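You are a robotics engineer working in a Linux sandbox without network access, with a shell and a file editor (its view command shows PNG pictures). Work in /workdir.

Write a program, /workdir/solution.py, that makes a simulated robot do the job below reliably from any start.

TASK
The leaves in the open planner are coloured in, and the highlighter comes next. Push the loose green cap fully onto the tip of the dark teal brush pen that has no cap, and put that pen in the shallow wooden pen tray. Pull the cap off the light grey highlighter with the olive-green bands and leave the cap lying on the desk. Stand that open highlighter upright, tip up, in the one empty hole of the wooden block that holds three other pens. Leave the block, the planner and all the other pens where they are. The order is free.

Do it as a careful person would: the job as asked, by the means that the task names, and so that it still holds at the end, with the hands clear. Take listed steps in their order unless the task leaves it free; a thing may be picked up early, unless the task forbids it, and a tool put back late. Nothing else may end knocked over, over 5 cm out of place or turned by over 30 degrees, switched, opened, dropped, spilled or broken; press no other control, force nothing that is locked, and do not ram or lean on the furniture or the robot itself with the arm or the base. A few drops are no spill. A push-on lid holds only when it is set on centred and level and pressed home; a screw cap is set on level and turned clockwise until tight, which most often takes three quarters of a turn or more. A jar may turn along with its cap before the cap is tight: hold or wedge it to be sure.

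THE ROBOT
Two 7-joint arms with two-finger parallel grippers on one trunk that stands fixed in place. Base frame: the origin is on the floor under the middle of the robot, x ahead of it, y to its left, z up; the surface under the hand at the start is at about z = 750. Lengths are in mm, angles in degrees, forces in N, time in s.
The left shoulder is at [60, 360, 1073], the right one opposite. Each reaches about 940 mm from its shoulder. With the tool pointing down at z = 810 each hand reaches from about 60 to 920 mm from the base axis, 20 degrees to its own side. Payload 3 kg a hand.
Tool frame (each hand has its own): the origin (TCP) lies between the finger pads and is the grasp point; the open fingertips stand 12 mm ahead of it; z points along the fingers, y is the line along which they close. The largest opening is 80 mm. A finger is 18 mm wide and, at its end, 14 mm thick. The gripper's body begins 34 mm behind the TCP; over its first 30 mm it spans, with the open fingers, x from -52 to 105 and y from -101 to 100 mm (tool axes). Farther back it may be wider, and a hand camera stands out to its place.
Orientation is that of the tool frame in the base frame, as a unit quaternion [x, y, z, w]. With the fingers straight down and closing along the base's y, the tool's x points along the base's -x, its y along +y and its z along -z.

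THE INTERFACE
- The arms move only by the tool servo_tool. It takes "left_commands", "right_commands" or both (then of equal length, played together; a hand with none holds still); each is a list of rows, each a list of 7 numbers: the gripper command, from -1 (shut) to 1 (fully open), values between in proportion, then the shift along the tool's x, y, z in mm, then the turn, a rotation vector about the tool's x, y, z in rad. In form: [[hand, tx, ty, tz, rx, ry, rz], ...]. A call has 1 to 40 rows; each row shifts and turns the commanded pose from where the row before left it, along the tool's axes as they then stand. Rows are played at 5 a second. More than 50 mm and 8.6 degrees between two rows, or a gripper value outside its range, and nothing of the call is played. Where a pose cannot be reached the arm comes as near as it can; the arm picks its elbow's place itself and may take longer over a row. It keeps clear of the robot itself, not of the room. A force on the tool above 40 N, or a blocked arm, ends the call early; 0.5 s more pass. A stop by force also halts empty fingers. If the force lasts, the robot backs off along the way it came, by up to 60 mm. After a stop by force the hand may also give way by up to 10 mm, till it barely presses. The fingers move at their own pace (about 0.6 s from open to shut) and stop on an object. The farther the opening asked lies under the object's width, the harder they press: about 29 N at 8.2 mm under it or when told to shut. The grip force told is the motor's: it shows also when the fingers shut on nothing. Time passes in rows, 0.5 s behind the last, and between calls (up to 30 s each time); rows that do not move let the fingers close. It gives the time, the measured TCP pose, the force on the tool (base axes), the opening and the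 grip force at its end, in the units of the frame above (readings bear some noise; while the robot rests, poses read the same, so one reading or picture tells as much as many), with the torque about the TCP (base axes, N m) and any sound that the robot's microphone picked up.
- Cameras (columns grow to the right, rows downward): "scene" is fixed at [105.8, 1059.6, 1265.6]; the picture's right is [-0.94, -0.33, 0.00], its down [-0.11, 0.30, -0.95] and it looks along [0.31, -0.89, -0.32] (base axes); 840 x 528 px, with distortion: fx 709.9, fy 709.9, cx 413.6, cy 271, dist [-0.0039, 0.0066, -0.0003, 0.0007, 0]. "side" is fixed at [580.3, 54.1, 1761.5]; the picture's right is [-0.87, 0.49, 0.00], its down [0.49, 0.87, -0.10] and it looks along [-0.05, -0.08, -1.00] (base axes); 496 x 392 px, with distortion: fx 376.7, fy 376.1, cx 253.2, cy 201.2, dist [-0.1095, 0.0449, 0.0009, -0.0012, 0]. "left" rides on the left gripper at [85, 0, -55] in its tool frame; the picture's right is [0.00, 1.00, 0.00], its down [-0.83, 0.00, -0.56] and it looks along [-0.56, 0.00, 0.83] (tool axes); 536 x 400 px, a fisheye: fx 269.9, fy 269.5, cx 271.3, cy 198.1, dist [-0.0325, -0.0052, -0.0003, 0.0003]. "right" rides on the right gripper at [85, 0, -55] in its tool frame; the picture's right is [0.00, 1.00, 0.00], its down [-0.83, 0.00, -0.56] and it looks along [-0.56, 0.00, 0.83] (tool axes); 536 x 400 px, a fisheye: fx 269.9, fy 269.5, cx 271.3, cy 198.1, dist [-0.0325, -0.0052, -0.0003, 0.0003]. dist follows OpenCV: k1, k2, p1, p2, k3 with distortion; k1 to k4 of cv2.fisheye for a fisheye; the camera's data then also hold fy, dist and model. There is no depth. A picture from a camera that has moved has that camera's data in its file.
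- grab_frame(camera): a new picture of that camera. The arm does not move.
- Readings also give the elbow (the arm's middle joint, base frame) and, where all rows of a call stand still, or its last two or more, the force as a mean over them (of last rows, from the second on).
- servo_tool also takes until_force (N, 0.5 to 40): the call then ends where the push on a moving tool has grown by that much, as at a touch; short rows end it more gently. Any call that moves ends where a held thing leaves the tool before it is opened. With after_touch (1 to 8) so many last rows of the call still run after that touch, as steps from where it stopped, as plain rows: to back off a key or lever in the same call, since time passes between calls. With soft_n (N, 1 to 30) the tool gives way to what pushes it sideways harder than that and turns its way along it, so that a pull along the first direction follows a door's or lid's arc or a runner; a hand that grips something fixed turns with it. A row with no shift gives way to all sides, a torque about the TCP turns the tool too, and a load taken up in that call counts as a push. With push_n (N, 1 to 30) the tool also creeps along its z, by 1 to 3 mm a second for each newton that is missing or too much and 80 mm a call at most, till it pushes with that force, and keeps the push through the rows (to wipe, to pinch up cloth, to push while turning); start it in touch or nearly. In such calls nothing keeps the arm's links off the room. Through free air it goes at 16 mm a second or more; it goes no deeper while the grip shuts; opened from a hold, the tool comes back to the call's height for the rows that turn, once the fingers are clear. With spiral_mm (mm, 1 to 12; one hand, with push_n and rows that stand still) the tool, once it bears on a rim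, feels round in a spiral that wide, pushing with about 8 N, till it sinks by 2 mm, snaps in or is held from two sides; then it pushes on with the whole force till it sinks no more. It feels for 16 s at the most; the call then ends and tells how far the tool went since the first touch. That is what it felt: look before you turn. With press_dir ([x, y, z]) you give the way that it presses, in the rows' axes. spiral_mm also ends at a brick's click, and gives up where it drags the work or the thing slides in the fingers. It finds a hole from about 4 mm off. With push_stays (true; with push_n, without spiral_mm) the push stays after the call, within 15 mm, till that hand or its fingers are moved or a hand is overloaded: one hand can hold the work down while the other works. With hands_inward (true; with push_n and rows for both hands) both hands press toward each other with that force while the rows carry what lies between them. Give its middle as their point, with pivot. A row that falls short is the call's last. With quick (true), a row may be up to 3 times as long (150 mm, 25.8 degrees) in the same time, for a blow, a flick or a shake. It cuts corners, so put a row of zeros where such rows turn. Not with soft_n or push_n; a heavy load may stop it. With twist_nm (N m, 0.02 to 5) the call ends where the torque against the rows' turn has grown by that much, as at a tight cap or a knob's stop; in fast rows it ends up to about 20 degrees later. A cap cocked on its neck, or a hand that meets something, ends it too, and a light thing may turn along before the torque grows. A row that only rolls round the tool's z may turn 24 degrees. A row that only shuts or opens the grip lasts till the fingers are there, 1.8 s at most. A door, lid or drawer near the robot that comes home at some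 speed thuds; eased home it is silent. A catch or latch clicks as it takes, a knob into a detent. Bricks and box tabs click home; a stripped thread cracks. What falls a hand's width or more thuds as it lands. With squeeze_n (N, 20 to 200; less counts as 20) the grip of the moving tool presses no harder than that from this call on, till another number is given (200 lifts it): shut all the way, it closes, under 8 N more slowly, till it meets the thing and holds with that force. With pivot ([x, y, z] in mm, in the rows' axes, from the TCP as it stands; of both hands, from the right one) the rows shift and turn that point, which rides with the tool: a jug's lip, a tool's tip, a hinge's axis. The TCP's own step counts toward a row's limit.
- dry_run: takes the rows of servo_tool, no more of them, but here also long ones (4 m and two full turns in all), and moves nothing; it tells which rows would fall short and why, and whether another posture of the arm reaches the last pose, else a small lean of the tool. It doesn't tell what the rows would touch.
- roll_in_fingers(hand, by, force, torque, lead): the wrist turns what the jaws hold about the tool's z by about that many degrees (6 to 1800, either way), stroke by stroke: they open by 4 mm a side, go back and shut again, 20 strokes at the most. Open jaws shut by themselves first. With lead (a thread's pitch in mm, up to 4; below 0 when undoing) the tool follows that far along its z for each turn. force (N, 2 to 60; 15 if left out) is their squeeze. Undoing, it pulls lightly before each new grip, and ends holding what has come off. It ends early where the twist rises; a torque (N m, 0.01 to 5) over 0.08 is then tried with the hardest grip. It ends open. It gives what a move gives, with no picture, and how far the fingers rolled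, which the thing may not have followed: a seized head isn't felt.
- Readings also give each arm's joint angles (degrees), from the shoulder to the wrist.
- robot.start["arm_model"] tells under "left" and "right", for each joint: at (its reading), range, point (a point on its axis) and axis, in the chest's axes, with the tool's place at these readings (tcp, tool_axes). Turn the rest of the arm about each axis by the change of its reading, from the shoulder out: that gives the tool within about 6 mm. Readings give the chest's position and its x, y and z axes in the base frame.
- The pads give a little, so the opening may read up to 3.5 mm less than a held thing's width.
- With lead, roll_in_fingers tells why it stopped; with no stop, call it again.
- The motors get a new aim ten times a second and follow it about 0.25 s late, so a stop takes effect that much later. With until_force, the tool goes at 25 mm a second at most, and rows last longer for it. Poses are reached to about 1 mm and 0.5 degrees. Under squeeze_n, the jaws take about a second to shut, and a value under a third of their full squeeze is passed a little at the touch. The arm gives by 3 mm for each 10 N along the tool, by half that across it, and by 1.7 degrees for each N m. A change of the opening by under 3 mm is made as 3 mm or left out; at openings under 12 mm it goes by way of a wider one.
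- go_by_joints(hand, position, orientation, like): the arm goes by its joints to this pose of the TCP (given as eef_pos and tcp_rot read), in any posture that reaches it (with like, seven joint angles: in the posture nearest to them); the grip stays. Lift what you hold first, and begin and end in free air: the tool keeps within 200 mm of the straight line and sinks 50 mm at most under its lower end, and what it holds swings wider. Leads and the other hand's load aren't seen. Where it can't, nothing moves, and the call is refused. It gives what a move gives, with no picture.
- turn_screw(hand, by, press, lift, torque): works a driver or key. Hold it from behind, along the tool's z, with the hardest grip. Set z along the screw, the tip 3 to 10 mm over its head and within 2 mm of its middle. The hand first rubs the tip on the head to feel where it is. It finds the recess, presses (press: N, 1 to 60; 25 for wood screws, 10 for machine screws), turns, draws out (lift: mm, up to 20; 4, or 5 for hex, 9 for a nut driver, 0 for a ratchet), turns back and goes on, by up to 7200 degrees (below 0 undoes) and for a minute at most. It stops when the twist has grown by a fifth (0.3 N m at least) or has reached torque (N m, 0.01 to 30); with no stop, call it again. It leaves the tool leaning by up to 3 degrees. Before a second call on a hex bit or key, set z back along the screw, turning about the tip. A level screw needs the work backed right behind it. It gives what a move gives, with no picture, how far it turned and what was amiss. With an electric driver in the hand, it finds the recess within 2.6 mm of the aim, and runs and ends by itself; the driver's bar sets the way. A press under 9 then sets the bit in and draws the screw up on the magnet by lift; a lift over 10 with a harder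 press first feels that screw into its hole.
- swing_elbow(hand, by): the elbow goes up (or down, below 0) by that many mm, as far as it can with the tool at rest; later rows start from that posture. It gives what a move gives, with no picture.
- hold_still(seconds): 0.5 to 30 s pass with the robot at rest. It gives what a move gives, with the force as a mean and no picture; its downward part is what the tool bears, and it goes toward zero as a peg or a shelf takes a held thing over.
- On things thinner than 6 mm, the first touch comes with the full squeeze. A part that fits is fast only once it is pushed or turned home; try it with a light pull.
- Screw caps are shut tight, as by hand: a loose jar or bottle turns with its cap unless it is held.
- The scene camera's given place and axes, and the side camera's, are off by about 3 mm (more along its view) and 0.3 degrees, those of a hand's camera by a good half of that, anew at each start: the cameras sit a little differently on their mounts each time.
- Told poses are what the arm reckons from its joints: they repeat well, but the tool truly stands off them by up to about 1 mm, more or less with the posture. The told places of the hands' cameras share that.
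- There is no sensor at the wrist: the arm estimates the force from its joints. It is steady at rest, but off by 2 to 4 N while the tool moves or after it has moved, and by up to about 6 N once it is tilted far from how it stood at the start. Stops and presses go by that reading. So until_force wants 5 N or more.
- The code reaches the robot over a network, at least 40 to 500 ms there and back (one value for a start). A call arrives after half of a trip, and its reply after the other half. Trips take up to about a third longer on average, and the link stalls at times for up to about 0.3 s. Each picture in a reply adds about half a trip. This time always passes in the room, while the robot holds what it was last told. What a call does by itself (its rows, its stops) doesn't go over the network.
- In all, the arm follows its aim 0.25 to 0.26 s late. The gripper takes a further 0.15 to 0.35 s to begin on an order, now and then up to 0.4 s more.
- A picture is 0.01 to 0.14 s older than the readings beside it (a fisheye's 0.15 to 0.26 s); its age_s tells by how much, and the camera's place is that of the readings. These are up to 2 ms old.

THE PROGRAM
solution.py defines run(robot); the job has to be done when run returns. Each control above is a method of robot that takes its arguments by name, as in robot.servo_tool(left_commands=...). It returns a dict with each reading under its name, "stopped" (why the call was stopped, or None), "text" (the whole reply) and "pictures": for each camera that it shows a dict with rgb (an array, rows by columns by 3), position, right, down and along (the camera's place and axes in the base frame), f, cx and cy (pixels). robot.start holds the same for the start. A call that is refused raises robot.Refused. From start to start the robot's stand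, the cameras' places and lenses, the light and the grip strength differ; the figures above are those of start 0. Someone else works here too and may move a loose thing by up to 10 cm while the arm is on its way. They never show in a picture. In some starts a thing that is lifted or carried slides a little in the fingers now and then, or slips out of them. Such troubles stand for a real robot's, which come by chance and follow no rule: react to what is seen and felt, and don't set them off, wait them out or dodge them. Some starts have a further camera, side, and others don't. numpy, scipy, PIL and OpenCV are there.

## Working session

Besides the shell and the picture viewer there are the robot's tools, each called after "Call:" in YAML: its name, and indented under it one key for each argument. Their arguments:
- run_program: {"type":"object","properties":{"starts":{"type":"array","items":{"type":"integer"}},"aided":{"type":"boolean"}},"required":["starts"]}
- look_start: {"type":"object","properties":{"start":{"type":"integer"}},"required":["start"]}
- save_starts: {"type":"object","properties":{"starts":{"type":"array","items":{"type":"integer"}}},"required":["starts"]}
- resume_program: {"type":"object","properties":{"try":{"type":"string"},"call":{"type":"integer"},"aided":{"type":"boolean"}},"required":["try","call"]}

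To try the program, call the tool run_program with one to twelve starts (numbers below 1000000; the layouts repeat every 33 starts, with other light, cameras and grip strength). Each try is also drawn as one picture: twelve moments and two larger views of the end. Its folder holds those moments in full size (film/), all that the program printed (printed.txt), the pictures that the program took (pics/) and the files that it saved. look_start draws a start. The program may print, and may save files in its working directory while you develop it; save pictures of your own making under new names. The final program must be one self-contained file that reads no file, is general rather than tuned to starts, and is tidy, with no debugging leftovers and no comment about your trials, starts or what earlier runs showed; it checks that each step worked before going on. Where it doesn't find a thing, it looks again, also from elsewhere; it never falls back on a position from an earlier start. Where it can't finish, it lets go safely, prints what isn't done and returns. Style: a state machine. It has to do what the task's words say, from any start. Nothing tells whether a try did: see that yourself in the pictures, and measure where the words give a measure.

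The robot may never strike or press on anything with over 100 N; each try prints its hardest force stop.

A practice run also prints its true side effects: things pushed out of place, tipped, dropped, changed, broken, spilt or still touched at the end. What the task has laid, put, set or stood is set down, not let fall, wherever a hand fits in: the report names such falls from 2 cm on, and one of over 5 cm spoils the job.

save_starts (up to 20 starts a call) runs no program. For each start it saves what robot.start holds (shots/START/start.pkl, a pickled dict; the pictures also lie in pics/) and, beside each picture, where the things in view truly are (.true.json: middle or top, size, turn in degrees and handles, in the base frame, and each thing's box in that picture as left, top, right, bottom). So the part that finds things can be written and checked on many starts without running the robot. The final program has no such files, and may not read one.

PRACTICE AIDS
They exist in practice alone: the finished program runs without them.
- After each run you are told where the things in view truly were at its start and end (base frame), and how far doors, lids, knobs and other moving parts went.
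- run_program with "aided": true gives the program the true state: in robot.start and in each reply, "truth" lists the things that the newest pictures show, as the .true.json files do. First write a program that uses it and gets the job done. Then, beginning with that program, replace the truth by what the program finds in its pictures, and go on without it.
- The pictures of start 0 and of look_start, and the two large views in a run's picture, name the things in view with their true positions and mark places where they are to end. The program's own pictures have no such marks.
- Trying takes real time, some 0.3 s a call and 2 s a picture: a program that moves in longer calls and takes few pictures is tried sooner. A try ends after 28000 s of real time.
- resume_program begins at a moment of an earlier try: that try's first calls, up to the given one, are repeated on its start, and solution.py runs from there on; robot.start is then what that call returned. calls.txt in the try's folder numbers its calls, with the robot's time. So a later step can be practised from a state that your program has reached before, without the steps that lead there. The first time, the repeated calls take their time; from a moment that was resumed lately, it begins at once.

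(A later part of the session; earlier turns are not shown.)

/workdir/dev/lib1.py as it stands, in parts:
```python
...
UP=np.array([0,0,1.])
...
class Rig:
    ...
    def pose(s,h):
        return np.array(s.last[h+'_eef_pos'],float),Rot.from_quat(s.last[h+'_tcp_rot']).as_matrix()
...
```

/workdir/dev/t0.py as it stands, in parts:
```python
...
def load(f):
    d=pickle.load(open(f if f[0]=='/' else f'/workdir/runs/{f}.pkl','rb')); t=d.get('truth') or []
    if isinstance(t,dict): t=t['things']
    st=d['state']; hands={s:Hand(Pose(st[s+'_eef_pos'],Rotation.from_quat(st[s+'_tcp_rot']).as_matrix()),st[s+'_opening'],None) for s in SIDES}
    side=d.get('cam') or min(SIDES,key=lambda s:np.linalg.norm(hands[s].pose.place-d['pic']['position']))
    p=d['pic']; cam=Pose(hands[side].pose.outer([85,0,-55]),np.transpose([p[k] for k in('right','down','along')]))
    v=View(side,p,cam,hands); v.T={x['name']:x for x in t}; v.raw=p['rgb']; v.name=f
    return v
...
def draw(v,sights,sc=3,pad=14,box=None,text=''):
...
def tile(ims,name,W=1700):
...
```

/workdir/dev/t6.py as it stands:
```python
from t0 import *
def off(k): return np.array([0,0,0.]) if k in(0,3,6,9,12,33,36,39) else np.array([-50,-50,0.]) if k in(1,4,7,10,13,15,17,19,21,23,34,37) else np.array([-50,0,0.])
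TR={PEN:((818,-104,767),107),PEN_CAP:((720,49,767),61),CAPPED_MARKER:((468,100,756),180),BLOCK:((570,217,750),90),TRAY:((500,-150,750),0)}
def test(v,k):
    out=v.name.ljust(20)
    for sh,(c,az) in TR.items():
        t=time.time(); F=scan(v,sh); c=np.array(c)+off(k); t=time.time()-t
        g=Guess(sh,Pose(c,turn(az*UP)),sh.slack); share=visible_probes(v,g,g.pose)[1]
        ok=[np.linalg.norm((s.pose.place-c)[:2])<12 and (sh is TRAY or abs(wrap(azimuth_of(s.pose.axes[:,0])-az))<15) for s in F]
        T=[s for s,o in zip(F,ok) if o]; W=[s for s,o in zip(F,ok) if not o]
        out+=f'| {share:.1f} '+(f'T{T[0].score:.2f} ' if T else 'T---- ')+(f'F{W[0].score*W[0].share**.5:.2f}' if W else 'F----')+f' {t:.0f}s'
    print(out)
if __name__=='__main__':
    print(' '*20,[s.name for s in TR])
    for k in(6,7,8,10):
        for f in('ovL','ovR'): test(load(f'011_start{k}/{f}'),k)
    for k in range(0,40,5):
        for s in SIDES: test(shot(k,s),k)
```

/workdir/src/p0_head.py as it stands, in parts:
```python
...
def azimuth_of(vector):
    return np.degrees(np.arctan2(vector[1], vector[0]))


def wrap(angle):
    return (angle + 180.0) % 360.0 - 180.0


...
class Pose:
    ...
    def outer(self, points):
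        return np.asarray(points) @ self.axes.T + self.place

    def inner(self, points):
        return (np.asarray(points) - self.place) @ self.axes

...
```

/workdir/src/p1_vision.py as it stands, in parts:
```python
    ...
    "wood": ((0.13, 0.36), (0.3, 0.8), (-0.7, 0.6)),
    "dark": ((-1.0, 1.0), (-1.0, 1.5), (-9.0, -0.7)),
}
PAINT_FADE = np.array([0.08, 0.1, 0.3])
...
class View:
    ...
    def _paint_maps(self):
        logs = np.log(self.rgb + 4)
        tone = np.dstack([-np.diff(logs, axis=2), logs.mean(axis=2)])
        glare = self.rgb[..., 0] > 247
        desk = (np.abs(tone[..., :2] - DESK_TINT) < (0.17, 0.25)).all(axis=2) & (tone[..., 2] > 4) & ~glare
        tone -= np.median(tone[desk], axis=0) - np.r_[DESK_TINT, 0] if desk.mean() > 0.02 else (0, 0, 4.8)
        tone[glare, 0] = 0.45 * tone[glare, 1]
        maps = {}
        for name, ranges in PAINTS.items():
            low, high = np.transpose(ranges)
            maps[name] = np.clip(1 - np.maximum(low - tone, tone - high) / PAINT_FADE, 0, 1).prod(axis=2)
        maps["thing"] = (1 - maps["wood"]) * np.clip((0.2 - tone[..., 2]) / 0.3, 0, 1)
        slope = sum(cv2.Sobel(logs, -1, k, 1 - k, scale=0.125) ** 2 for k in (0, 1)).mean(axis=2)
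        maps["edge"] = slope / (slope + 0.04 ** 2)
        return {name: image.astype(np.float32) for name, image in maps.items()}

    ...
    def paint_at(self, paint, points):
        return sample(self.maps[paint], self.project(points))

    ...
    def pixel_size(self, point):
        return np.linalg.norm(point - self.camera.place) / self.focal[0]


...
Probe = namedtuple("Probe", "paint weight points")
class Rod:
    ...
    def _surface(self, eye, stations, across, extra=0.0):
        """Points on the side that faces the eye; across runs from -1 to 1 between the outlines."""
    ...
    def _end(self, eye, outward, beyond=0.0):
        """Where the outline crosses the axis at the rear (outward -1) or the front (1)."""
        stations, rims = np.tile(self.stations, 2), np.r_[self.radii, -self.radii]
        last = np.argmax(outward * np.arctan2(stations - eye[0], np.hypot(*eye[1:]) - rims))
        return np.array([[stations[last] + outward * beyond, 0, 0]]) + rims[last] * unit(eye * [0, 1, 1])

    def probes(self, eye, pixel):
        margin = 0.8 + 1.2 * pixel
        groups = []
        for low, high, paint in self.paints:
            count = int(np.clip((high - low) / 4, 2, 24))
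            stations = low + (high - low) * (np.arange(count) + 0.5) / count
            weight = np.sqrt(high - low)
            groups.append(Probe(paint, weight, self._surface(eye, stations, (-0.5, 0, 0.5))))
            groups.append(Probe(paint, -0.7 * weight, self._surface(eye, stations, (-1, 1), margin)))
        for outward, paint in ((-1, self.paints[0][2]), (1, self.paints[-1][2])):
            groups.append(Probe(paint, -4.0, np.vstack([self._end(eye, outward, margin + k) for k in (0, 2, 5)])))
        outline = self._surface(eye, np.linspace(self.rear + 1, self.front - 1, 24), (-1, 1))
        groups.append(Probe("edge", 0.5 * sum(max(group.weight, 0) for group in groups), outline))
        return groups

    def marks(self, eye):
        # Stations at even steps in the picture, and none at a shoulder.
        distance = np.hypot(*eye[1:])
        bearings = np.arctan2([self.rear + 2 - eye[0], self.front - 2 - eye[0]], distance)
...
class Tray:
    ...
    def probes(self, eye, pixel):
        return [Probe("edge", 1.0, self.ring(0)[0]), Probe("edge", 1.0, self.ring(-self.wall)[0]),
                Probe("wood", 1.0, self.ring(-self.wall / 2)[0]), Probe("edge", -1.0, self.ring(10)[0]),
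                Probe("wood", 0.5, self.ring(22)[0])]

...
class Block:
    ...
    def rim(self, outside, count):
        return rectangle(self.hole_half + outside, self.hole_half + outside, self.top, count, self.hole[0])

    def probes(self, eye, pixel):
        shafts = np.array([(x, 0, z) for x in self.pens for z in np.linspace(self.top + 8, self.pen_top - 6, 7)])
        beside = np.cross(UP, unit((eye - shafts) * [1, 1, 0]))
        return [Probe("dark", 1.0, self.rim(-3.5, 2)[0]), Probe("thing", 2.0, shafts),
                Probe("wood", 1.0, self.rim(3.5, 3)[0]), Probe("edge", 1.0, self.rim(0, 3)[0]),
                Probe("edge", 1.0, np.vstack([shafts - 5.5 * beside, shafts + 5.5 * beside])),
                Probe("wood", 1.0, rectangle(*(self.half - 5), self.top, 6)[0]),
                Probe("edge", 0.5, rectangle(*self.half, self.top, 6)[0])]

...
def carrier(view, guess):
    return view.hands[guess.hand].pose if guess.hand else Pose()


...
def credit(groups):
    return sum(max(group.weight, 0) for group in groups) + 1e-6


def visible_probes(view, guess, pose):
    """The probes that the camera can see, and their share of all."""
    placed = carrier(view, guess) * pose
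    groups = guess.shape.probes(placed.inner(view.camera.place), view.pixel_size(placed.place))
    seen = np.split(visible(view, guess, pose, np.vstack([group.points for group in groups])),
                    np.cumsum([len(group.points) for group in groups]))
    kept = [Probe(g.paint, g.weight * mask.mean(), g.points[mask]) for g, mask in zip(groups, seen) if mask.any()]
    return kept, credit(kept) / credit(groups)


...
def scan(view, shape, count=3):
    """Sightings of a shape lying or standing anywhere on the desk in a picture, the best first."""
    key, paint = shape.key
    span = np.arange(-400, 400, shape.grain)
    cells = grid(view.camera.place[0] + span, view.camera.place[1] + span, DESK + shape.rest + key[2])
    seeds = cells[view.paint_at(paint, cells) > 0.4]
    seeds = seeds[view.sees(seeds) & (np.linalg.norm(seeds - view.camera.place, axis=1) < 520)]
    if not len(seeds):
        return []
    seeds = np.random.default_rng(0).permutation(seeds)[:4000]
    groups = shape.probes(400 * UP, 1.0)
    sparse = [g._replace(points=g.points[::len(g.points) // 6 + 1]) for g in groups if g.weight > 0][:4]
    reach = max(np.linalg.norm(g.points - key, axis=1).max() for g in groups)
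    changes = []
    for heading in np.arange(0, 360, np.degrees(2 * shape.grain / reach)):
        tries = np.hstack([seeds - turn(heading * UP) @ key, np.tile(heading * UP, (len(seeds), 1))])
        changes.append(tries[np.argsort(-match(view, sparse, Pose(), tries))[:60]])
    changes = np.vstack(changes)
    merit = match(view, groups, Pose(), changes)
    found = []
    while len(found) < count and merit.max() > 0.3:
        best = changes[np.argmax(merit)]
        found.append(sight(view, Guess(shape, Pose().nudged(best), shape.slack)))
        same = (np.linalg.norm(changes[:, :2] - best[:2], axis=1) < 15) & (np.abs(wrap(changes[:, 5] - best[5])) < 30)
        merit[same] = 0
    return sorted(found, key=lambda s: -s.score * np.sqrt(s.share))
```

View /workdir/view/a.png

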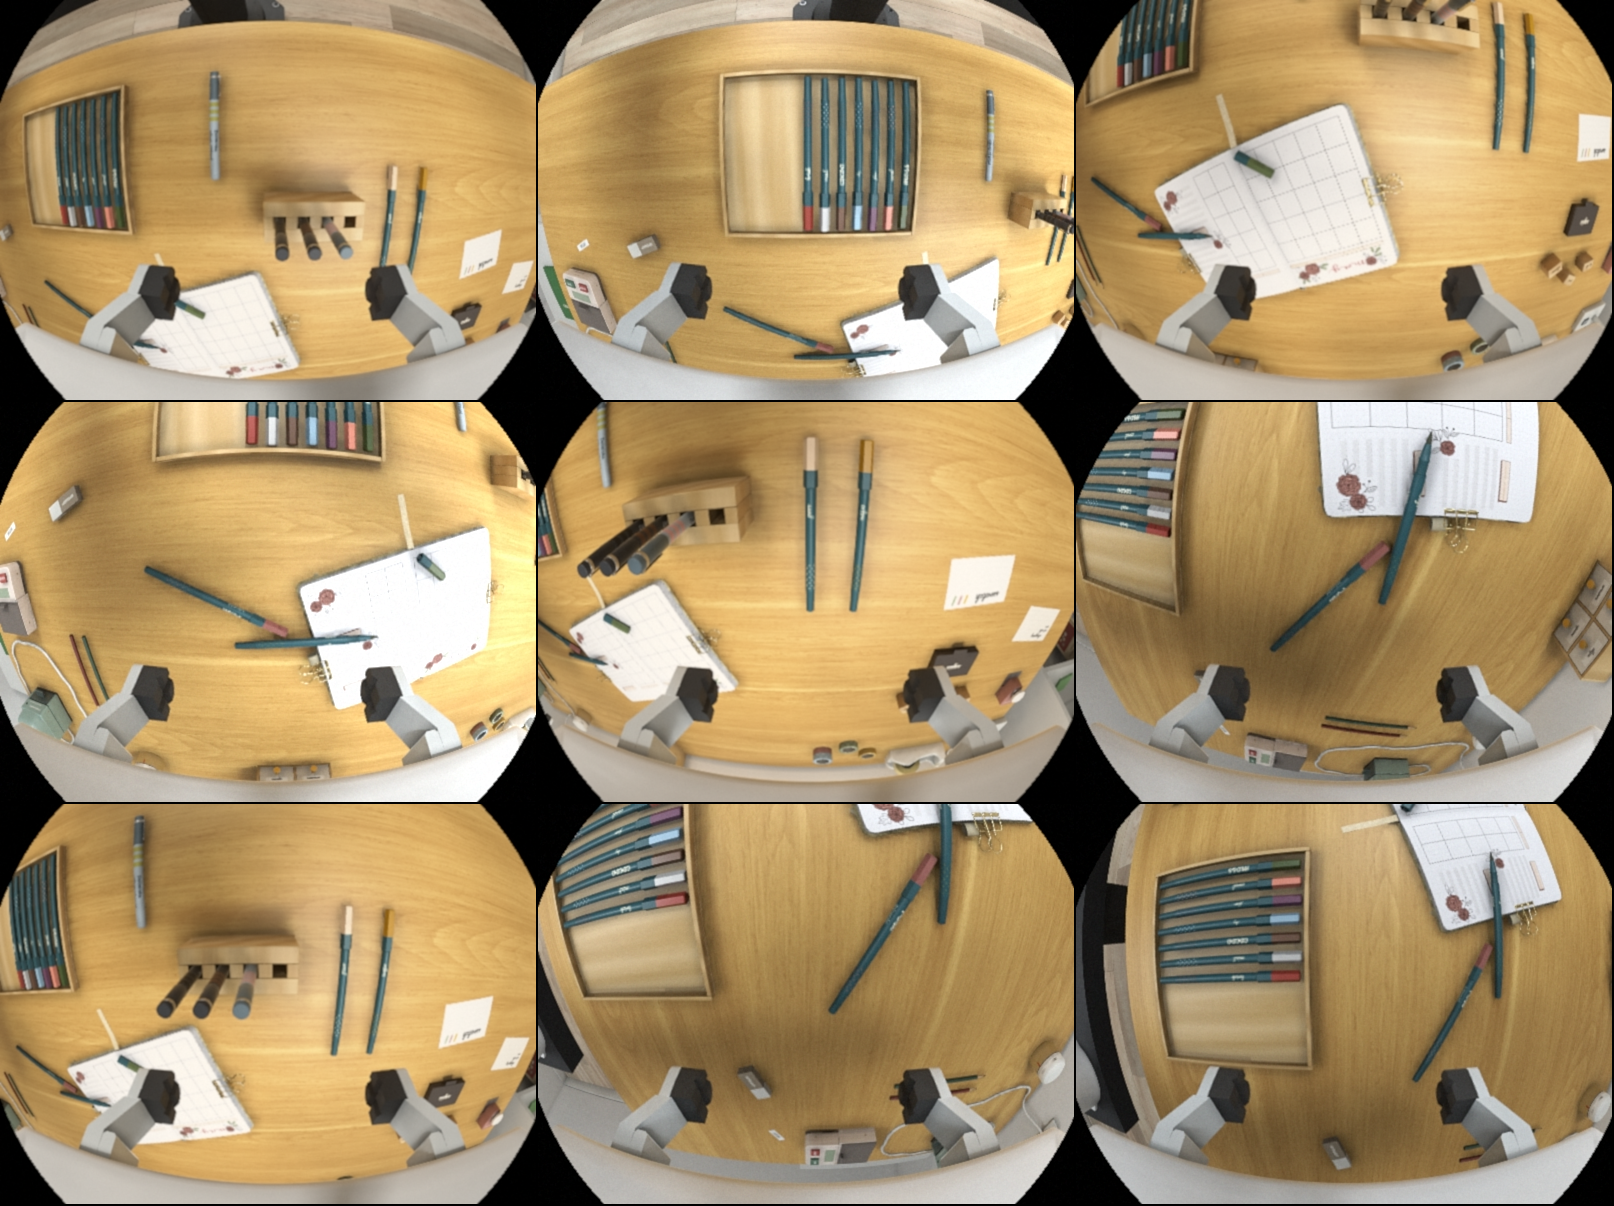

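```bash
cd /workdir/dev && cat > t7.py <<'E'
from t6 import *
K=(11,12,13,14,15,16,18,33)
def rep(v,k,sh,count=4):
    c,az=TR[sh]; c=np.array(c)+off(k); t=time.time(); F=scan(v,sh,count); t=time.time()-t
    out=f'{v.name:22s} {sh.name[:9]:9s} {t:.1f}s '
    for s in F:
        d=s.pose.place-c; da=wrap(azimuth_of(s.pose.axes[:,0])-az)
        ok=np.linalg.norm(d[:2])<12 and (sh is TRAY or abs(da)<15)
        out+=f"| {'T' if ok else 'f'} {s.score:.2f} {s.share:.1f} ({d[0]:.0f},{d[1]:.0f},{d[2]:.0f},{da:.0f}) "
    print(out); return F
if __name__=='__main__':
  for sh,fs in {'b':(BLOCK,('s1L','c_block')),'t':(TRAY,('s1R',)),'p':(PEN,('s2R','c_pen','c_other')),'c':(PEN_CAP,('s2L','s2R','s1R')),'m':(CAPPED_MARKER,('s1L','s1R'))}[sys.argv[1]],:
    for f in fs:
        for k in K: rep(load(f'012_start{k}/{f}'),k,sh)
E
(python3 t7.py b > /tmp/b.txt & python3 t7.py p >/tmp/p.txt; wait); cat /tmp/b.txt /tmp/p.txt
```

```text
012_start11/s1L        wooden bl 2.6s | f 0.84 1.0 (-104,-222,-0,97) | f 0.83 1.0 (-26,-224,0,-95) | f 0.82 1.0 (-23,-241,0,-70) | f 0.82 1.0 (-86,-217,0,77) 
012_start12/s1L        wooden bl 2.7s | f 0.83 1.0 (-112,-223,0,95) | f 0.82 1.0 (-34,-223,0,-95) | f 0.82 1.0 (-96,-225,-0,68) | f 0.79 1.0 (-70,-226,-0,68) 
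012_start13/s1L        wooden bl 2.5s | f 0.85 1.0 (-26,-215,0,-96) | f 0.83 1.0 (-104,-216,-0,95) | f 0.81 1.0 (-97,-220,0,63) | f 0.81 1.0 (-84,-217,0,68) 
012_start14/s1L        wooden bl 2.6s | f 0.84 1.0 (-28,-226,0,-95) | f 0.83 1.0 (-107,-225,-0,95) | f 0.80 1.0 (-78,-220,0,80) | f 0.80 1.0 (-83,-235,-0,56) 
012_start15/s1L        wooden bl 2.6s | f 0.86 1.0 (-27,-214,0,-96) | f 0.83 1.0 (-104,-219,0,88) | f 0.80 1.0 (-93,-208,0,83) | f 0.78 1.0 (-68,-209,0,82) 
012_start16/s1L        wooden bl 2.8s | f 0.85 1.0 (-25,-223,-0,-96) | f 0.83 1.0 (-106,-223,-0,97) | f 0.83 1.0 (-22,-242,-0,-69) | f 0.81 1.0 (-86,-228,-0,68) 
012_start18/s1L        wooden bl 2.7s | f 0.85 1.0 (-107,-224,0,95) | f 0.84 1.0 (-26,-224,-0,-96) | f 0.80 1.0 (-82,-220,-0,80) | f 0.78 1.0 (-89,-235,-0,56) 
012_start33/s1L        wooden bl 3.1s | f 0.83 1.0 (-88,-224,0,66) | f 0.83 1.0 (-111,-223,-0,95) | f 0.82 1.0 (-32,-223,-0,-94) | f 0.82 1.0 (-114,-241,-0,69) 
012_start11/c_block    wooden bl 2.5s | T 0.87 1.0 (1,0,-0,1) | f 0.84 1.0 (-32,-201,-0,-105) | f 0.71 0.9 (-95,-199,1,85) | f 0.75 0.8 (-109,-199,1,83) 
012_start12/c_block    wooden bl 2.4s | T 0.87 1.0 (-2,1,-1,-1) | f 0.82 1.0 (-33,-202,0,-102) | f 0.76 0.8 (-110,-199,1,83) | f 0.72 0.9 (-95,-199,1,84) 
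012_start13/c_block    wooden bl 2.1s | T 0.86 1.0 (1,1,-0,2) | f 0.83 1.0 (-33,-204,0,-97) | f 0.74 0.9 (-97,-198,1,84) | f 0.81 0.7 (-107,-206,-0,95) 
012_start14/c_block    wooden bl 1.9s | T 0.85 1.0 (-2,-0,-1,-1) | f 0.84 1.0 (-35,-205,0,-100) | f 0.70 0.9 (-93,-201,1,84) | f 0.80 0.6 (-112,-207,0,97) 
012_start15/c_block    wooden bl 2.4s | T 0.89 1.0 (1,-1,-1,1) | f 0.84 1.0 (-33,-201,0,-101) | f 0.78 0.8 (-107,-197,0,83) | f 0.74 0.9 (-85,-195,0,87) 
012_start16/c_block    wooden bl 2.3s | T 0.88 1.0 (1,0,-0,1) | f 0.83 1.0 (-32,-204,0,-102) | f 0.82 0.8 (-110,-200,1,81) | f 0.71 0.9 (-95,-201,1,84) 
012_start18/c_block    wooden bl 2.3s | T 0.90 1.0 (-1,1,-0,-2) | f 0.83 1.0 (-32,-204,0,-102) | f 0.72 0.9 (-96,-201,1,84) | f 0.77 0.7 (-112,-202,0,81) 
012_start33/c_block    wooden bl 2.4s | f 0.84 1.0 (-32,-204,0,-98) | f 0.82 0.8 (-108,-198,0,82) | f 0.72 0.9 (-76,-199,1,83) | f 0.72 0.9 (-94,-199,1,85) 
012_start11/s2R        brush pen 2.1s | T 0.91 1.0 (0,1,-2,-12) | f 0.83 1.0 (2,-10,-4,167) | f 0.81 1.0 (-59,-132,-17,140) | f 0.75 1.0 (-57,-126,-12,138) 
012_start12/s2R        brush pen 2.1s | T 0.87 1.0 (-1,-1,-3,-13) | f 0.83 1.0 (3,-4,-9,167) | f 0.76 1.0 (-61,-136,-15,138) | f 0.71 1.0 (-59,-125,-8,137) 
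012_start13/s2R        brush pen 1.7s | T 0.90 1.0 (1,5,-5,-13) | f 0.85 1.0 (3,-7,-7,167) | f 0.82 1.0 (-61,-130,-12,140) | f 0.70 1.0 (-57,-118,-7,136) 
012_start14/s2R        brush pen 1.6s | T 0.86 1.0 (1,2,-3,-12) | f 0.81 1.0 (3,-9,-6,167) | f 0.69 1.0 (-51,-111,-9,-43) | f 0.67 1.0 (-56,-119,-5,136) 
012_start15/s2R        brush pen 1.9s | T 0.92 1.0 (1,4,-2,-12) | f 0.86 1.0 (3,-8,-3,167) | f 0.84 1.0 (-61,-131,-10,140) | f 0.77 1.0 (-53,-113,-7,-43) 
012_start16/s2R        brush pen 1.8s | T 0.90 1.0 (2,2,-0,-12) | f 0.76 1.0 (-49,-113,-10,-43) | f 0.75 1.0 (-54,-125,-13,137) | f 0.75 1.0 (5,2,-5,168) 
012_start18/s2R        brush pen 1.8s | T 0.93 1.0 (-1,-0,4,-12) | f 0.84 1.0 (5,-2,-10,165) | f 0.84 1.0 (-59,-134,-17,138) | f 0.82 1.0 (-54,-123,-16,-42) 
012_start33/s2R        brush pen 1.9s | T 0.86 1.0 (1,1,-5,-14) | f 0.81 1.0 (5,-1,-12,166) | f 0.71 1.0 (-62,-134,-12,137) | f 0.71 1.0 (-53,-112,-9,-43) 
012_start11/c_pen      brush pen 1.8s | T 0.92 1.0 (-1,2,-7,-9) | f 0.86 1.0 (-61,-130,-13,138) | f 0.85 1.0 (-60,-124,-3,139) | f 0.85 1.0 (1,-10,-9,171) 
012_start12/c_pen      brush pen 1.9s | T 0.94 1.0 (-1,0,-10,-10) | f 0.86 1.0 (0,-11,-11,169) | f 0.86 1.0 (-64,-124,-5,141) | f 0.73 0.6 (-330,-40,-1,-107) 
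012_start13/c_pen      brush pen 1.7s | T 0.93 1.0 (1,4,-5,-9) | f 0.86 1.0 (-59,-129,-12,138) | f 0.86 1.0 (-58,-123,-4,139) | f 0.86 1.0 (3,-8,-8,171) 
012_start14/c_pen      brush pen 1.9s | T 0.89 1.0 (1,0,-8,-9) | f 0.85 1.0 (3,-12,-10,171) | f 0.84 1.0 (-58,-126,-4,139) | f 0.79 1.0 (4,-14,-19,-8) 
012_start15/c_pen      brush pen 1.9s | T 0.89 1.0 (-1,6,-2,-9) | f 0.87 1.0 (-60,-125,-4,139) | f 0.86 1.0 (1,-8,-5,171) | f 0.81 1.0 (-55,-114,-3,-42) 
012_start16/c_pen      brush pen 1.7s | T 0.91 1.0 (2,-0,-7,-9) | f 0.86 1.0 (4,-12,-9,171) | f 0.85 1.0 (-57,-125,-0,139) | f 0.78 1.0 (-52,-116,-2,-42) 
012_start18/c_pen      brush pen 2.4s | T 0.88 1.0 (-2,6,0,-10) | f 0.86 1.0 (-62,-131,-12,138) | f 0.86 1.0 (0,-9,-6,170) | f 0.86 1.0 (-61,-124,-2,138) 
012_start33/c_pen      brush pen 2.1s | T 0.91 1.0 (1,-0,-13,-10) | f 0.85 1.0 (2,-12,-14,169) | f 0.91 0.4 (-340,-38,0,75) | f 0.74 0.6 (-327,-39,-3,-107) 
012_start11/c_other    brush pen 1.8s | f 0.84 1.0 (-187,434,-15,-107) | f 0.83 1.0 (-188,434,-9,-107) | f 0.77 1.0 (-207,434,-9,73) | f 0.76 1.0 (-198,483,-8,-106) 
012_start12/c_other    brush pen 1.7s | f 0.83 1.0 (-189,485,-13,-104) | f 0.79 1.0 (-200,484,-12,74) | f 0.76 1.0 (-199,434,-8,-107) | f 0.72 1.0 (-202,483,-8,-106) 
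012_start13/c_other    brush pen 1.5s | f 0.85 1.0 (-188,435,-16,-107) | f 0.83 1.0 (-189,485,-14,-104) | f 0.75 1.0 (-199,484,-8,-105) | f 0.71 1.0 (-207,435,-9,-107) 
012_start14/c_other    brush pen 1.6s | f 0.85 1.0 (-190,433,-12,-107) | f 0.81 1.0 (-197,433,-8,-107) | f 0.77 1.0 (-200,482,-7,-106) | f 0.76 1.0 (-208,483,-8,73) 
012_start15/c_other    brush pen 1.5s | f 0.84 1.0 (-185,433,-14,-107) | f 0.78 1.0 (-205,482,-9,74) | f 0.77 1.0 (-197,482,-8,-105) | f 0.75 1.0 (-198,433,-8,-107) 
012_start16/c_other    brush pen 1.6s | f 0.86 1.0 (-189,484,-11,-104) | f 0.85 1.0 (-187,434,-12,-107) | f 0.79 1.0 (-195,434,-8,-107) | f 0.77 1.0 (-199,483,-7,-106) 
012_start18/c_other    brush pen 1.9s | f 0.85 1.0 (-189,435,-12,-107) | f 0.84 1.0 (-202,435,-5,73) | f 0.78 1.0 (-197,435,-8,-107) | f 0.78 1.0 (-196,485,-9,-106) 
012_start33/c_other    brush pen 1.7s | f 0.87 1.0 (-188,435,-14,-107) | f 0.85 1.0 (-188,485,-13,-104) | f 0.85 1.0 (-189,483,-5,-105) | f 0.82 1.0 (-194,435,-10,-107) 
```

```bash
cd /workdir/dev && cat > t8.py <<'E'
from t7 import *
def groups_of(s):
    g,_=visible_probes(s.view,s.guess,s.pose); P=carrier(s.view,s.guess)*s.pose
    return ' '.join(f"{'-' if x.weight<0 else ''}{x.paint[:3]}{s.view.paint_at(x.paint,P.outer(x.points)[None]).mean():.2f}" for x in g)
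if __name__=='__main__':
  ims=[]
  for k in(12,15):
    for f,sh in(('s2R',PEN),('c_pen',PEN),('c_other',PEN),('c_block',BLOCK)):
        v=load(f'012_start{k}/{f}')
        for s in rep(v,k,sh,3): print('     ',groups_of(s)); ims.append(draw(v,[s],2,text='%.2f'%s.score))
  tile(ims,'a')
E
python3 t8.py
```

```text
012_start12/s2R        brush pen 1.5s | T 0.87 1.0 (-1,-1,-3,-13) | f 0.83 1.0 (3,-4,-9,167) | f 0.71 1.0 (-59,-125,-8,137) 
      tea0.70 -tea0.00 tea0.99 -tea0.00 tea0.95 -tea0.00 bru0.29 -bru0.00 -tea0.00 -bru0.00 edg0.95
      tea0.45 -tea0.00 tea0.99 -tea0.00 tea0.98 -tea0.00 bru0.29 -bru0.31 -tea0.00 -bru0.00 edg0.94
      tea0.00 -tea0.00 tea0.92 -tea0.00 tea0.90 -tea0.00 bru0.00 -bru0.00 -tea0.00 -bru0.00 edg0.85
012_start12/c_pen      brush pen 1.7s | T 0.94 1.0 (-1,0,-10,-10) | f 0.86 1.0 (0,-11,-11,169) | f 0.73 0.6 (-330,-40,-1,-107) 
      tea0.88 -tea0.00 tea1.00 -tea0.00 tea1.00 -tea0.00 bru0.67 -bru0.00 -tea0.00 -bru0.00 edg0.95
      tea1.00 -tea0.00 tea0.99 -tea0.00 tea0.94 -tea0.00 bru0.00 -bru0.00 -tea0.01 -bru0.00 edg0.91
      tea0.86 -tea0.00 tea1.00 -tea0.14 bru0.00 -bru0.00 -bru0.00 edg0.86
012_start12/c_other    brush pen 1.3s | f 0.83 1.0 (-189,485,-13,-104) | f 0.76 1.0 (-199,434,-8,-107) | f 0.72 1.0 (-202,483,-8,-106) 
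      tea1.00 -tea0.00 tea0.87 -tea0.00 tea0.99 -tea0.00 bru0.39 -bru0.65 -tea0.00 -bru0.00 edg0.94
      tea0.30 -tea0.00 tea0.87 -tea0.00 tea0.98 -tea0.00 bru0.40 -bru0.61 -tea0.00 -bru0.00 edg0.94
      tea0.00 -tea0.00 tea0.87 -tea0.00 tea0.99 -tea0.00 bru0.33 -bru0.62 -tea0.00 -bru0.00 edg0.94
012_start12/c_block    wooden bl 2.3s | f 0.82 1.0 (-33,-202,0,-102) | f 0.76 0.8 (-110,-199,1,83) | f 0.72 0.9 (-95,-199,1,84) 
      dar1.00 thi0.89 woo0.69 edg0.90 edg0.81 woo0.71 edg0.56
      dar0.56 thi1.00 woo0.78 edg0.81 edg0.88 woo0.57 edg0.61
      dar0.48 thi0.93 woo0.71 edg0.68 edg0.91 woo0.56 edg0.70
012_start15/s2R        brush pen 1.4s | T 0.92 1.0 (1,4,-2,-12) | f 0.86 1.0 (3,-8,-3,167) | f 0.84 1.0 (-61,-131,-10,140) 
      tea0.82 -tea0.00 tea1.00 -tea0.00 tea1.00 -tea0.00 bru0.49 -bru0.00 -tea0.00 -bru0.00 edg0.95
      tea0.99 -tea0.00 tea1.00 -tea0.00 tea0.93 -tea0.00 bru0.00 -bru0.00 -tea0.05 -bru0.00 edg0.92
      tea1.00 -tea0.00 tea0.95 -tea0.00 tea0.89 -tea0.00 bru0.00 -bru0.00 -tea0.00 -bru0.00 edg0.90
012_start15/c_pen      brush pen 1.5s | T 0.89 1.0 (-1,6,-2,-9) | f 0.87 1.0 (-60,-125,-4,139) | f 0.86 1.0 (1,-8,-5,171) 
      tea0.98 -tea0.00 tea0.99 -tea0.00 tea0.86 -tea0.00 bru0.38 -bru0.00 -tea0.00 edg0.94
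      tea1.00 -tea0.00 tea0.96 -tea0.00 tea0.98 -tea0.00 bru0.38 -bru0.52 -tea0.00 -bru0.00 edg0.93
      tea1.00 -tea0.00 tea0.99 -tea0.00 tea0.98 -tea0.00 bru0.00 -bru0.00 -tea0.01 -bru0.00 edg0.90
012_start15/c_other    brush pen 1.3s | f 0.84 1.0 (-185,433,-14,-107) | f 0.77 1.0 (-197,482,-8,-105) | f 0.75 1.0 (-198,433,-8,-107) 
      tea1.00 -tea0.00 tea0.93 -tea0.00 tea0.91 -tea0.00 bru0.00 -bru0.01 -tea0.00 -bru0.00 edg0.93
      tea0.33 -tea0.00 tea0.93 -tea0.00 tea1.00 -tea0.00 bru0.23 -bru0.65 -tea0.00 -bru0.00 edg0.95
      tea0.29 -tea0.00 tea0.92 -tea0.00 tea1.00 -tea0.00 bru0.19 -bru0.81 -tea0.00 -bru0.00 edg0.94
012_start15/c_block    wooden bl 2.2s | T 0.89 1.0 (1,-1,-1,1) | f 0.84 1.0 (-33,-201,0,-101) | f 0.78 0.8 (-107,-197,0,83) 
      dar1.00 thi0.98 woo0.85 edg0.98 edg0.92 woo0.73 edg0.39
      dar1.00 thi0.91 woo0.75 edg0.91 edg0.85 woo0.69 edg0.60
      dar0.59 thi1.00 woo0.81 edg0.86 edg0.91 woo0.58 edg0.59
```

View /workdir/view/a.png

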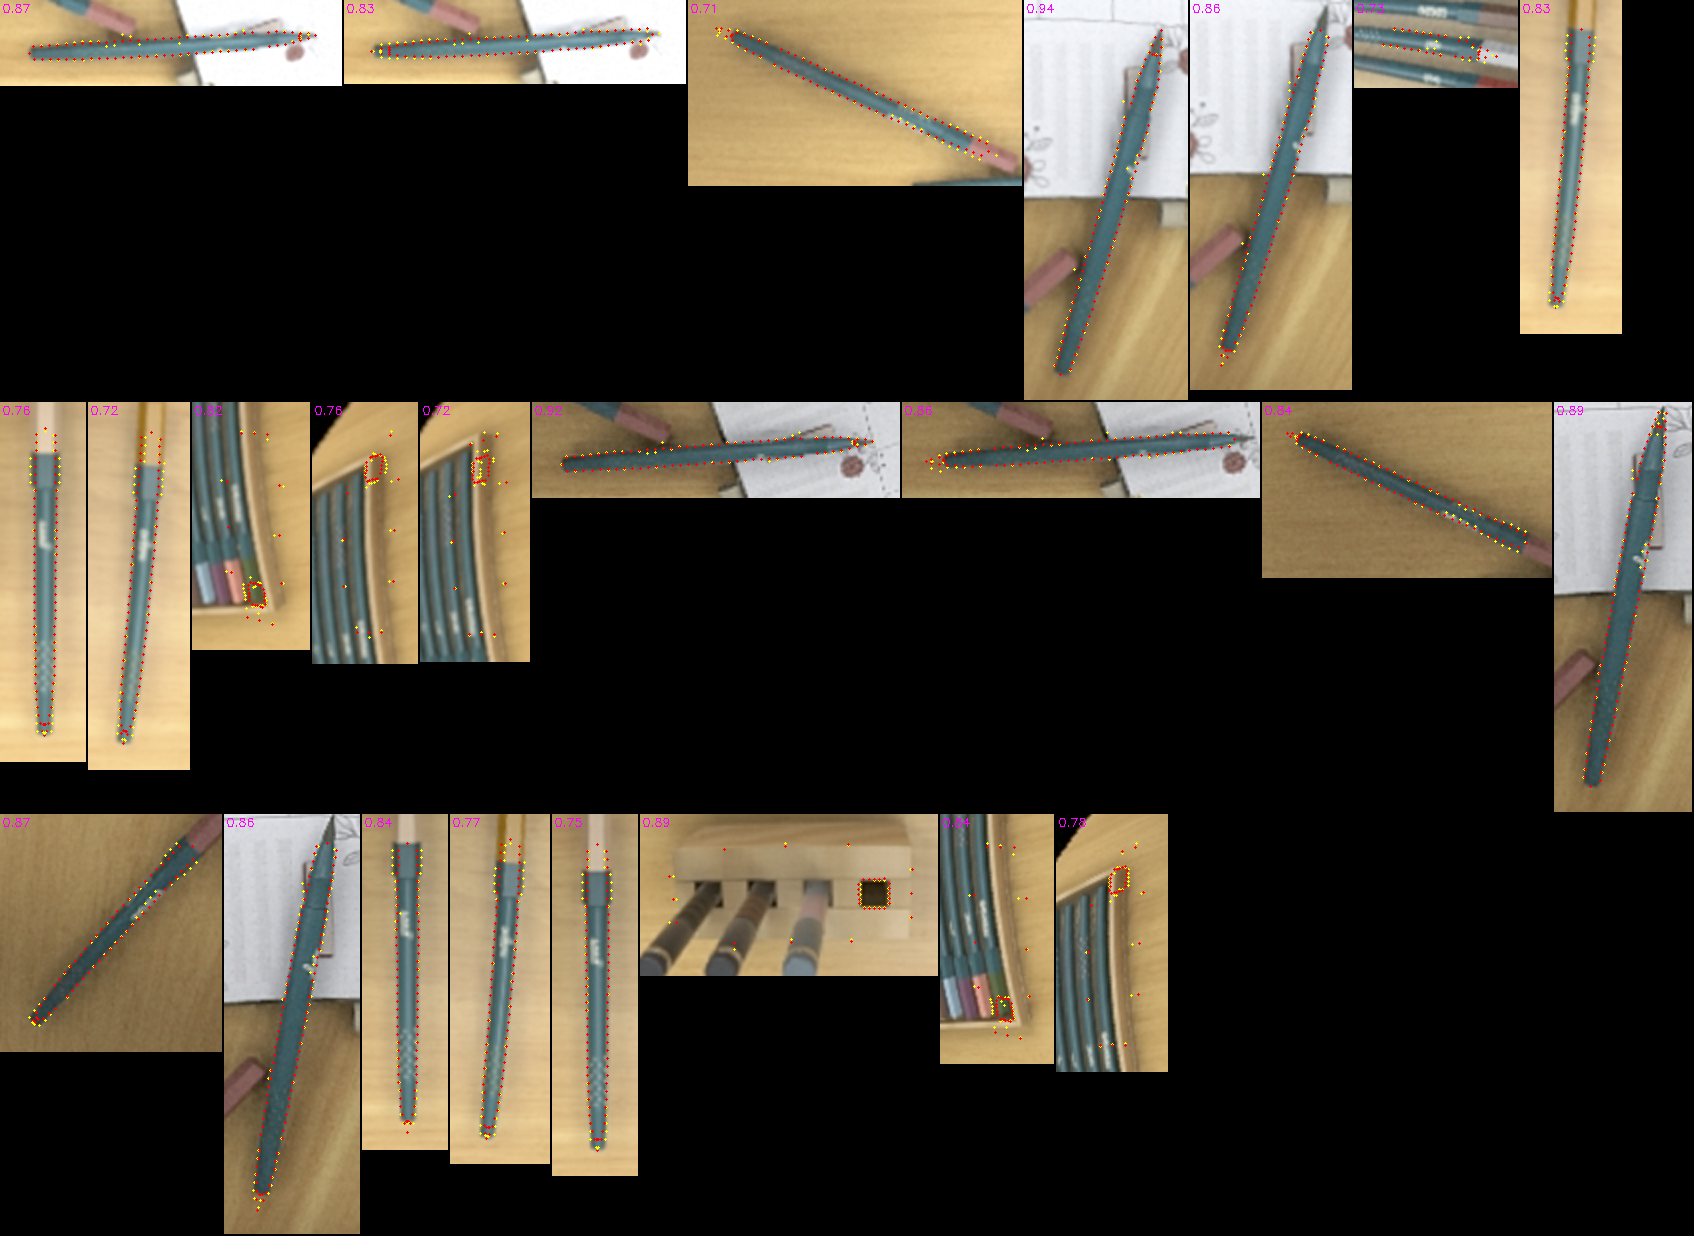

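```bash
cd /workdir && python3 - <<'E'
p='src/p1_vision.py'; s=open(p).read()
s=s.replace('''    "dark": ((-1.0, 1.0), (-1.0, 1.5), (-9.0, -0.7)),
''','''    "paper": ((-0.08, 0.05), (-0.12, 0.14), (-0.25, 9.0)),
    "dark": ((-0.08, 1.0), (-1.0, 1.5), (-9.0, -0.7)),
''')
s=s.replace('''        maps["thing"] = (1 - maps["wood"]) * np.clip((0.2 - tone[..., 2]) / 0.3, 0, 1)
''','''        maps["thing"] = 1 - np.maximum(maps["wood"], maps["paper"])
''')
s=s.replace('''            groups.append(Probe(paint, -4.0, np.vstack([self._end(eye, outward, margin + k) for k in (0, 2, 5)])))
        outline = self._surface(eye, np.linspace(self.rear + 1, self.front - 1, 24), (-1, 1))
        groups.append(Probe("edge", 0.5 * sum(max(group.weight, 0) for group in groups), outline))
        return groups
''','''            groups.append(Probe(paint, -4.0, np.vstack([self._end(eye, outward, margin + k) for k in (0, 2, 5)])))
        outline = self._surface(eye, np.linspace(self.rear + 1, self.front - 1, 24), (-1, 1))
        groups.append(Probe("edge", 0.5 * credit(groups), outline))
        for outward in (-1, 1) if lying else ():
            beyond = [self._end(eye, outward, margin + k) + [0, y, 0] for k in (1, 4, 8, 13) for y in (-4, 0, 4)]
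            groups.append(Probe("thing", -0.3 * credit(groups), np.vstack(beyond)))
        return groups
''')
s=s.replace("def probes(self, eye, pixel):","def probes(self, eye, pixel, lying):")
s=s.replace('''        return [Probe("dark", 1.0, self.rim(-3.5, 2)[0]), Probe("thing", 2.0, shafts),
                Probe("wood", 1.0, self.rim(3.5, 3)[0]), Probe("edge", 1.0, self.rim(0, 3)[0]),
''','''        return [Probe("dark", 1.0, self.rim(-3.5, 2)[0]), Probe("dark", 1.0, shafts[:14]),
                Probe("wood", 1.0, self.rim(3.5, 3)[0]), Probe("thing", 1.0, shafts[14:]),
                Probe("teal", -2.0, shafts), Probe("edge", 1.0, self.rim(0, 3)[0]),
''')
s=s.replace('''    groups = guess.shape.probes(placed.inner(view.camera.place), view.pixel_size(placed.place))
''','''    lying = not guess.hand and abs(placed.axes[2, 0]) < 0.5
    groups = guess.shape.probes(placed.inner(view.camera.place), view.pixel_size(placed.place), lying)
''')
s=s.replace("shape.probes(400 * UP, 1.0)","shape.probes(400 * UP, 1.0, True)")
open(p,'w').write(s)
E
sed -i 's/(818,-104,767),107/(818,-104,767),98/' dev/t6.py
cd dev; (python3 t7.py b > /tmp/b.txt & python3 t7.py p >/tmp/p.txt; wait); cat /tmp/b.txt /tmp/p.txt | cut -c10-150
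```

```text
11/s1L        wooden bl 2.2s | f 0.73 1.0 (-25,-227,-0,63) | f 0.68 1.0 (-86,-206,0,93) | f 0.67 1.0 (-82,-226,-0,-67) | f 0.64 1.0 (-98,-227
12/s1L        wooden bl 2.5s | T 0.80 1.0 (-2,0,-0,-2) | f 0.71 1.0 (-2,1,-0,-179) | f 0.66 1.0 (-124,-246,0,-28) | f 0.62 1.0 (-139,-252,0,-
13/s1L        wooden bl 1.9s | T 0.79 1.0 (-2,1,-1,-2) | f 0.68 1.0 (-25,-219,-0,63) | f 0.66 1.0 (-86,-198,0,92) | f 0.59 1.0 (-105,-197,0,1
14/s1L        wooden bl 1.9s | f 0.69 1.0 (-26,-217,0,-109) | f 0.65 1.0 (-25,-233,-0,60) | f 0.63 1.0 (-95,-212,0,87) | f 0.61 1.0 (-79,-206
15/s1L        wooden bl 2.4s | T 0.76 1.0 (-2,-1,-1,-2) | f 0.63 1.0 (-85,-200,0,94) | f 0.64 1.0 (-119,-239,0,-23) | f 0.62 1.0 (-105,-201,0
16/s1L        wooden bl 2.0s | T 0.75 1.0 (-1,0,-0,-2) | f 0.70 1.0 (-23,-228,-0,63) | f 0.93 0.1 (-188,-422,0,-88) | f 0.86 0.1 (-185,-407,1
18/s1L        wooden bl 2.1s | f 0.71 1.0 (-24,-230,-0,61) | f 0.70 1.0 (-18,-216,0,-122) | f 0.57 1.0 (-88,-203,0,107) | f 0.93 0.1 (-186,-4
33/s1L        wooden bl 2.4s | T 0.76 1.0 (-2,1,-0,-2) | f 0.71 1.0 (-3,-38,0,-85) | f 0.68 1.0 (-135,-246,-0,-15) | f 0.65 1.0 (-100,-210,-0
11/c_block    wooden bl 1.9s | T 0.86 1.0 (1,0,-0,1) | f 0.76 1.0 (-6,-34,0,-131) | f 0.75 1.0 (14,-49,0,-136) | f 0.70 0.5 (-145,-225,0,-32)
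12/c_block    wooden bl 1.9s | T 0.86 1.0 (-2,1,-1,-2) | f 0.77 1.0 (12,-49,0,-136) | f 0.75 1.0 (-4,-32,0,-138) | f 0.79 0.5 (-143,-225,0,-3
13/c_block    wooden bl 1.9s | T 0.85 1.0 (1,1,-0,2) | f 0.77 1.0 (-8,-32,0,-131) | f 0.76 1.0 (10,-47,1,-133) | f 0.74 0.5 (-180,-213,0,-59)
14/c_block    wooden bl 1.9s | T 0.84 1.0 (-2,-0,-1,-2) | f 0.76 1.0 (-5,-35,0,-135) | f 0.74 1.0 (13,-51,0,-137) | f 0.70 1.0 (9,-16,0,-126)
15/c_block    wooden bl 1.8s | T 0.88 1.0 (1,-1,-1,1) | f 0.76 1.0 (-6,-34,0,-131) | f 0.76 1.0 (-4,0,-0,-174) | f 0.76 1.0 (9,-45,0,-136) 
16/c_block    wooden bl 1.7s | T 0.87 1.0 (0,0,-1,0) | f 0.75 1.0 (-6,-36,0,-131) | f 0.75 1.0 (14,-50,0,-136) | f 0.84 0.5 (-179,-217,0,-54)
18/c_block    wooden bl 1.6s | T 0.87 1.0 (-1,1,0,-2) | f 0.77 1.0 (15,-51,0,-134) | f 0.67 0.5 (-149,-209,0,-69) | f 0.65 0.5 (-146,-232,1,-
33/c_block    wooden bl 1.8s | T 0.85 1.0 (1,1,-0,0) | f 0.79 1.0 (14,-49,0,-134) | f 0.75 1.0 (-3,-33,0,-134) | f 0.77 0.5 (-138,-223,0,-37)
11/s2R        brush pen 1.8s | T 0.91 1.0 (-0,1,-1,-3) | f 0.77 1.0 (2,-1,-4,178) | f 0.76 1.0 (1,1,-4,176) | f 0.61 1.0 (-52,-106,2,-35) 
12/s2R        brush pen 1.9s | T 0.87 1.0 (-1,-1,-3,-5) | f 0.85 1.0 (2,-5,-8,175) | f 0.63 1.0 (-57,-110,2,-34) | f 0.59 1.0 (-57,-110,3,146
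13/s2R        brush pen 1.9s | T 0.90 1.0 (1,4,-4,-3) | T 0.90 1.0 (1,5,-5,-4) | f 0.79 1.0 (4,0,-10,178) | f 0.58 1.0 (-52,-102,-0,-35) 
14/s2R        brush pen 2.2s | T 0.86 1.0 (2,1,-5,-1) | T 0.86 1.0 (1,2,-3,-3) | f 0.80 1.0 (3,-9,-6,177) | f 0.56 1.0 (-51,-106,-1,-35) 
15/s2R        brush pen 2.6s | T 0.91 1.0 (1,4,-1,-4) | T 0.91 1.0 (1,3,-1,-3) | f 0.84 1.0 (3,-8,-3,176) | f 0.58 1.0 (-52,-104,2,-36) 
16/s2R        brush pen 2.0s | T 0.91 1.0 (3,3,-2,-3) | f 0.80 1.0 (5,-10,-3,178) | f 0.75 1.0 (5,2,-5,177) | f 0.61 1.0 (-50,-105,4,-35) 
18/s2R        brush pen 2.0s | T 0.93 1.0 (-0,-1,3,-3) | T 0.93 1.0 (0,-2,2,-1) | f 0.77 1.0 (1,-1,-1,177) | f 0.60 1.0 (-54,-112,2,-34) 
33/s2R        brush pen 2.0s | T 0.85 1.0 (0,1,-5,-5) | f 0.82 1.0 (4,-2,-11,175) | f 0.76 1.0 (2,1,-6,174) | f 0.59 1.0 (-54,-109,-3,-35) 
11/c_pen      brush pen 2.4s | T 0.92 1.0 (-1,2,-7,-0) | T 0.92 1.0 (-1,2,-6,-0) | f 0.82 1.0 (1,-10,-9,180) | f 0.72 1.0 (-1,3,-9,180) 
12/c_pen      brush pen 2.4s | T 0.94 1.0 (-1,0,-10,-1) | f 0.75 1.0 (-1,-0,-8,179) | f 0.92 0.5 (-342,-40,-2,85) | f 0.72 0.6 (-333,-41,-4,-
13/c_pen      brush pen 1.8s | T 0.93 1.0 (1,4,-4,-0) | T 0.93 1.0 (1,4,-5,-0) | f 0.82 1.0 (2,-8,-7,180) | f 0.78 1.0 (1,1,-1,179) 
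14/c_pen      brush pen 1.7s | T 0.89 1.0 (2,-3,-7,0) | T 0.89 1.0 (1,0,-8,-0) | f 0.83 1.0 (3,-12,-10,180) | f 0.40 0.6 (-283,-41,-1,-98) 
15/c_pen      brush pen 2.2s | T 0.95 1.0 (-0,4,-3,-0) | f 0.83 1.0 (1,-8,-5,180) | f 0.79 1.0 (-0,1,0,179) | f 0.60 1.0 (-49,-103,-5,-35) 
16/c_pen      brush pen 2.1s | T 0.91 1.0 (2,-0,-7,-0) | f 0.84 1.0 (4,-13,-9,180) | f 0.75 1.0 (1,1,0,179) | f 0.54 1.0 (-46,-108,-8,-35) 
18/c_pen      brush pen 2.0s | T 0.88 1.0 (-2,6,0,-1) | T 0.87 1.0 (-2,6,1,-1) | f 0.83 1.0 (0,-9,-5,179) | f 0.55 1.0 (-50,-104,-7,-36) 
33/c_pen      brush pen 2.2s | T 0.91 1.0 (1,-1,-13,-1) | f 0.82 1.0 (2,-11,-13,178) | f 0.75 1.0 (1,-0,-14,178) | f 0.74 0.6 (-327,-39,-3,-9
11/c_other    brush pen 1.8s | f 0.73 1.0 (-216,434,-4,82) | f 0.70 1.0 (-215,482,-4,81) | f 0.68 1.0 (-216,434,-6,-98) | f 0.67 1.0 (-215,48
12/c_other    brush pen 1.7s | f 0.73 1.0 (-188,485,-16,-96) | f 0.69 1.0 (-218,434,-4,82) | f 0.69 1.0 (-217,482,-3,82) | f 0.65 1.0 (-217,4
13/c_other    brush pen 1.8s | f 0.69 1.0 (-217,483,-4,82) | f 0.69 1.0 (-218,435,-3,82) | f 0.65 1.0 (-218,435,-5,-98) | f 0.65 1.0 (-210,48
14/c_other    brush pen 1.8s | f 0.72 1.0 (-188,484,-14,-97) | f 0.71 1.0 (-218,482,-4,81) | f 0.70 1.0 (-219,433,-4,82) | f 0.65 1.0 (-211,4
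15/c_other    brush pen 1.8s | f 0.73 1.0 (-215,434,-5,82) | f 0.73 1.0 (-214,482,-6,82) | f 0.68 1.0 (-213,482,-6,-99) | f 0.67 1.0 (-215,43
16/c_other    brush pen 1.9s | f 0.75 1.0 (-216,482,-3,82) | f 0.75 1.0 (-188,484,-11,-96) | f 0.74 1.0 (-217,434,-2,82) | f 0.65 1.0 (-200,4
18/c_other    brush pen 1.9s | f 0.75 1.0 (-218,484,-1,81) | f 0.75 1.0 (-188,485,-9,-97) | f 0.74 1.0 (-219,435,-2,82) | f 0.63 1.0 (-207,48
33/c_other    brush pen 1.8s | f 0.74 1.0 (-216,483,-3,82) | f 0.74 1.0 (-186,485,-13,-96) | f 0.73 1.0 (-217,435,-3,82) | f 0.64 1.0 (-202,4
```

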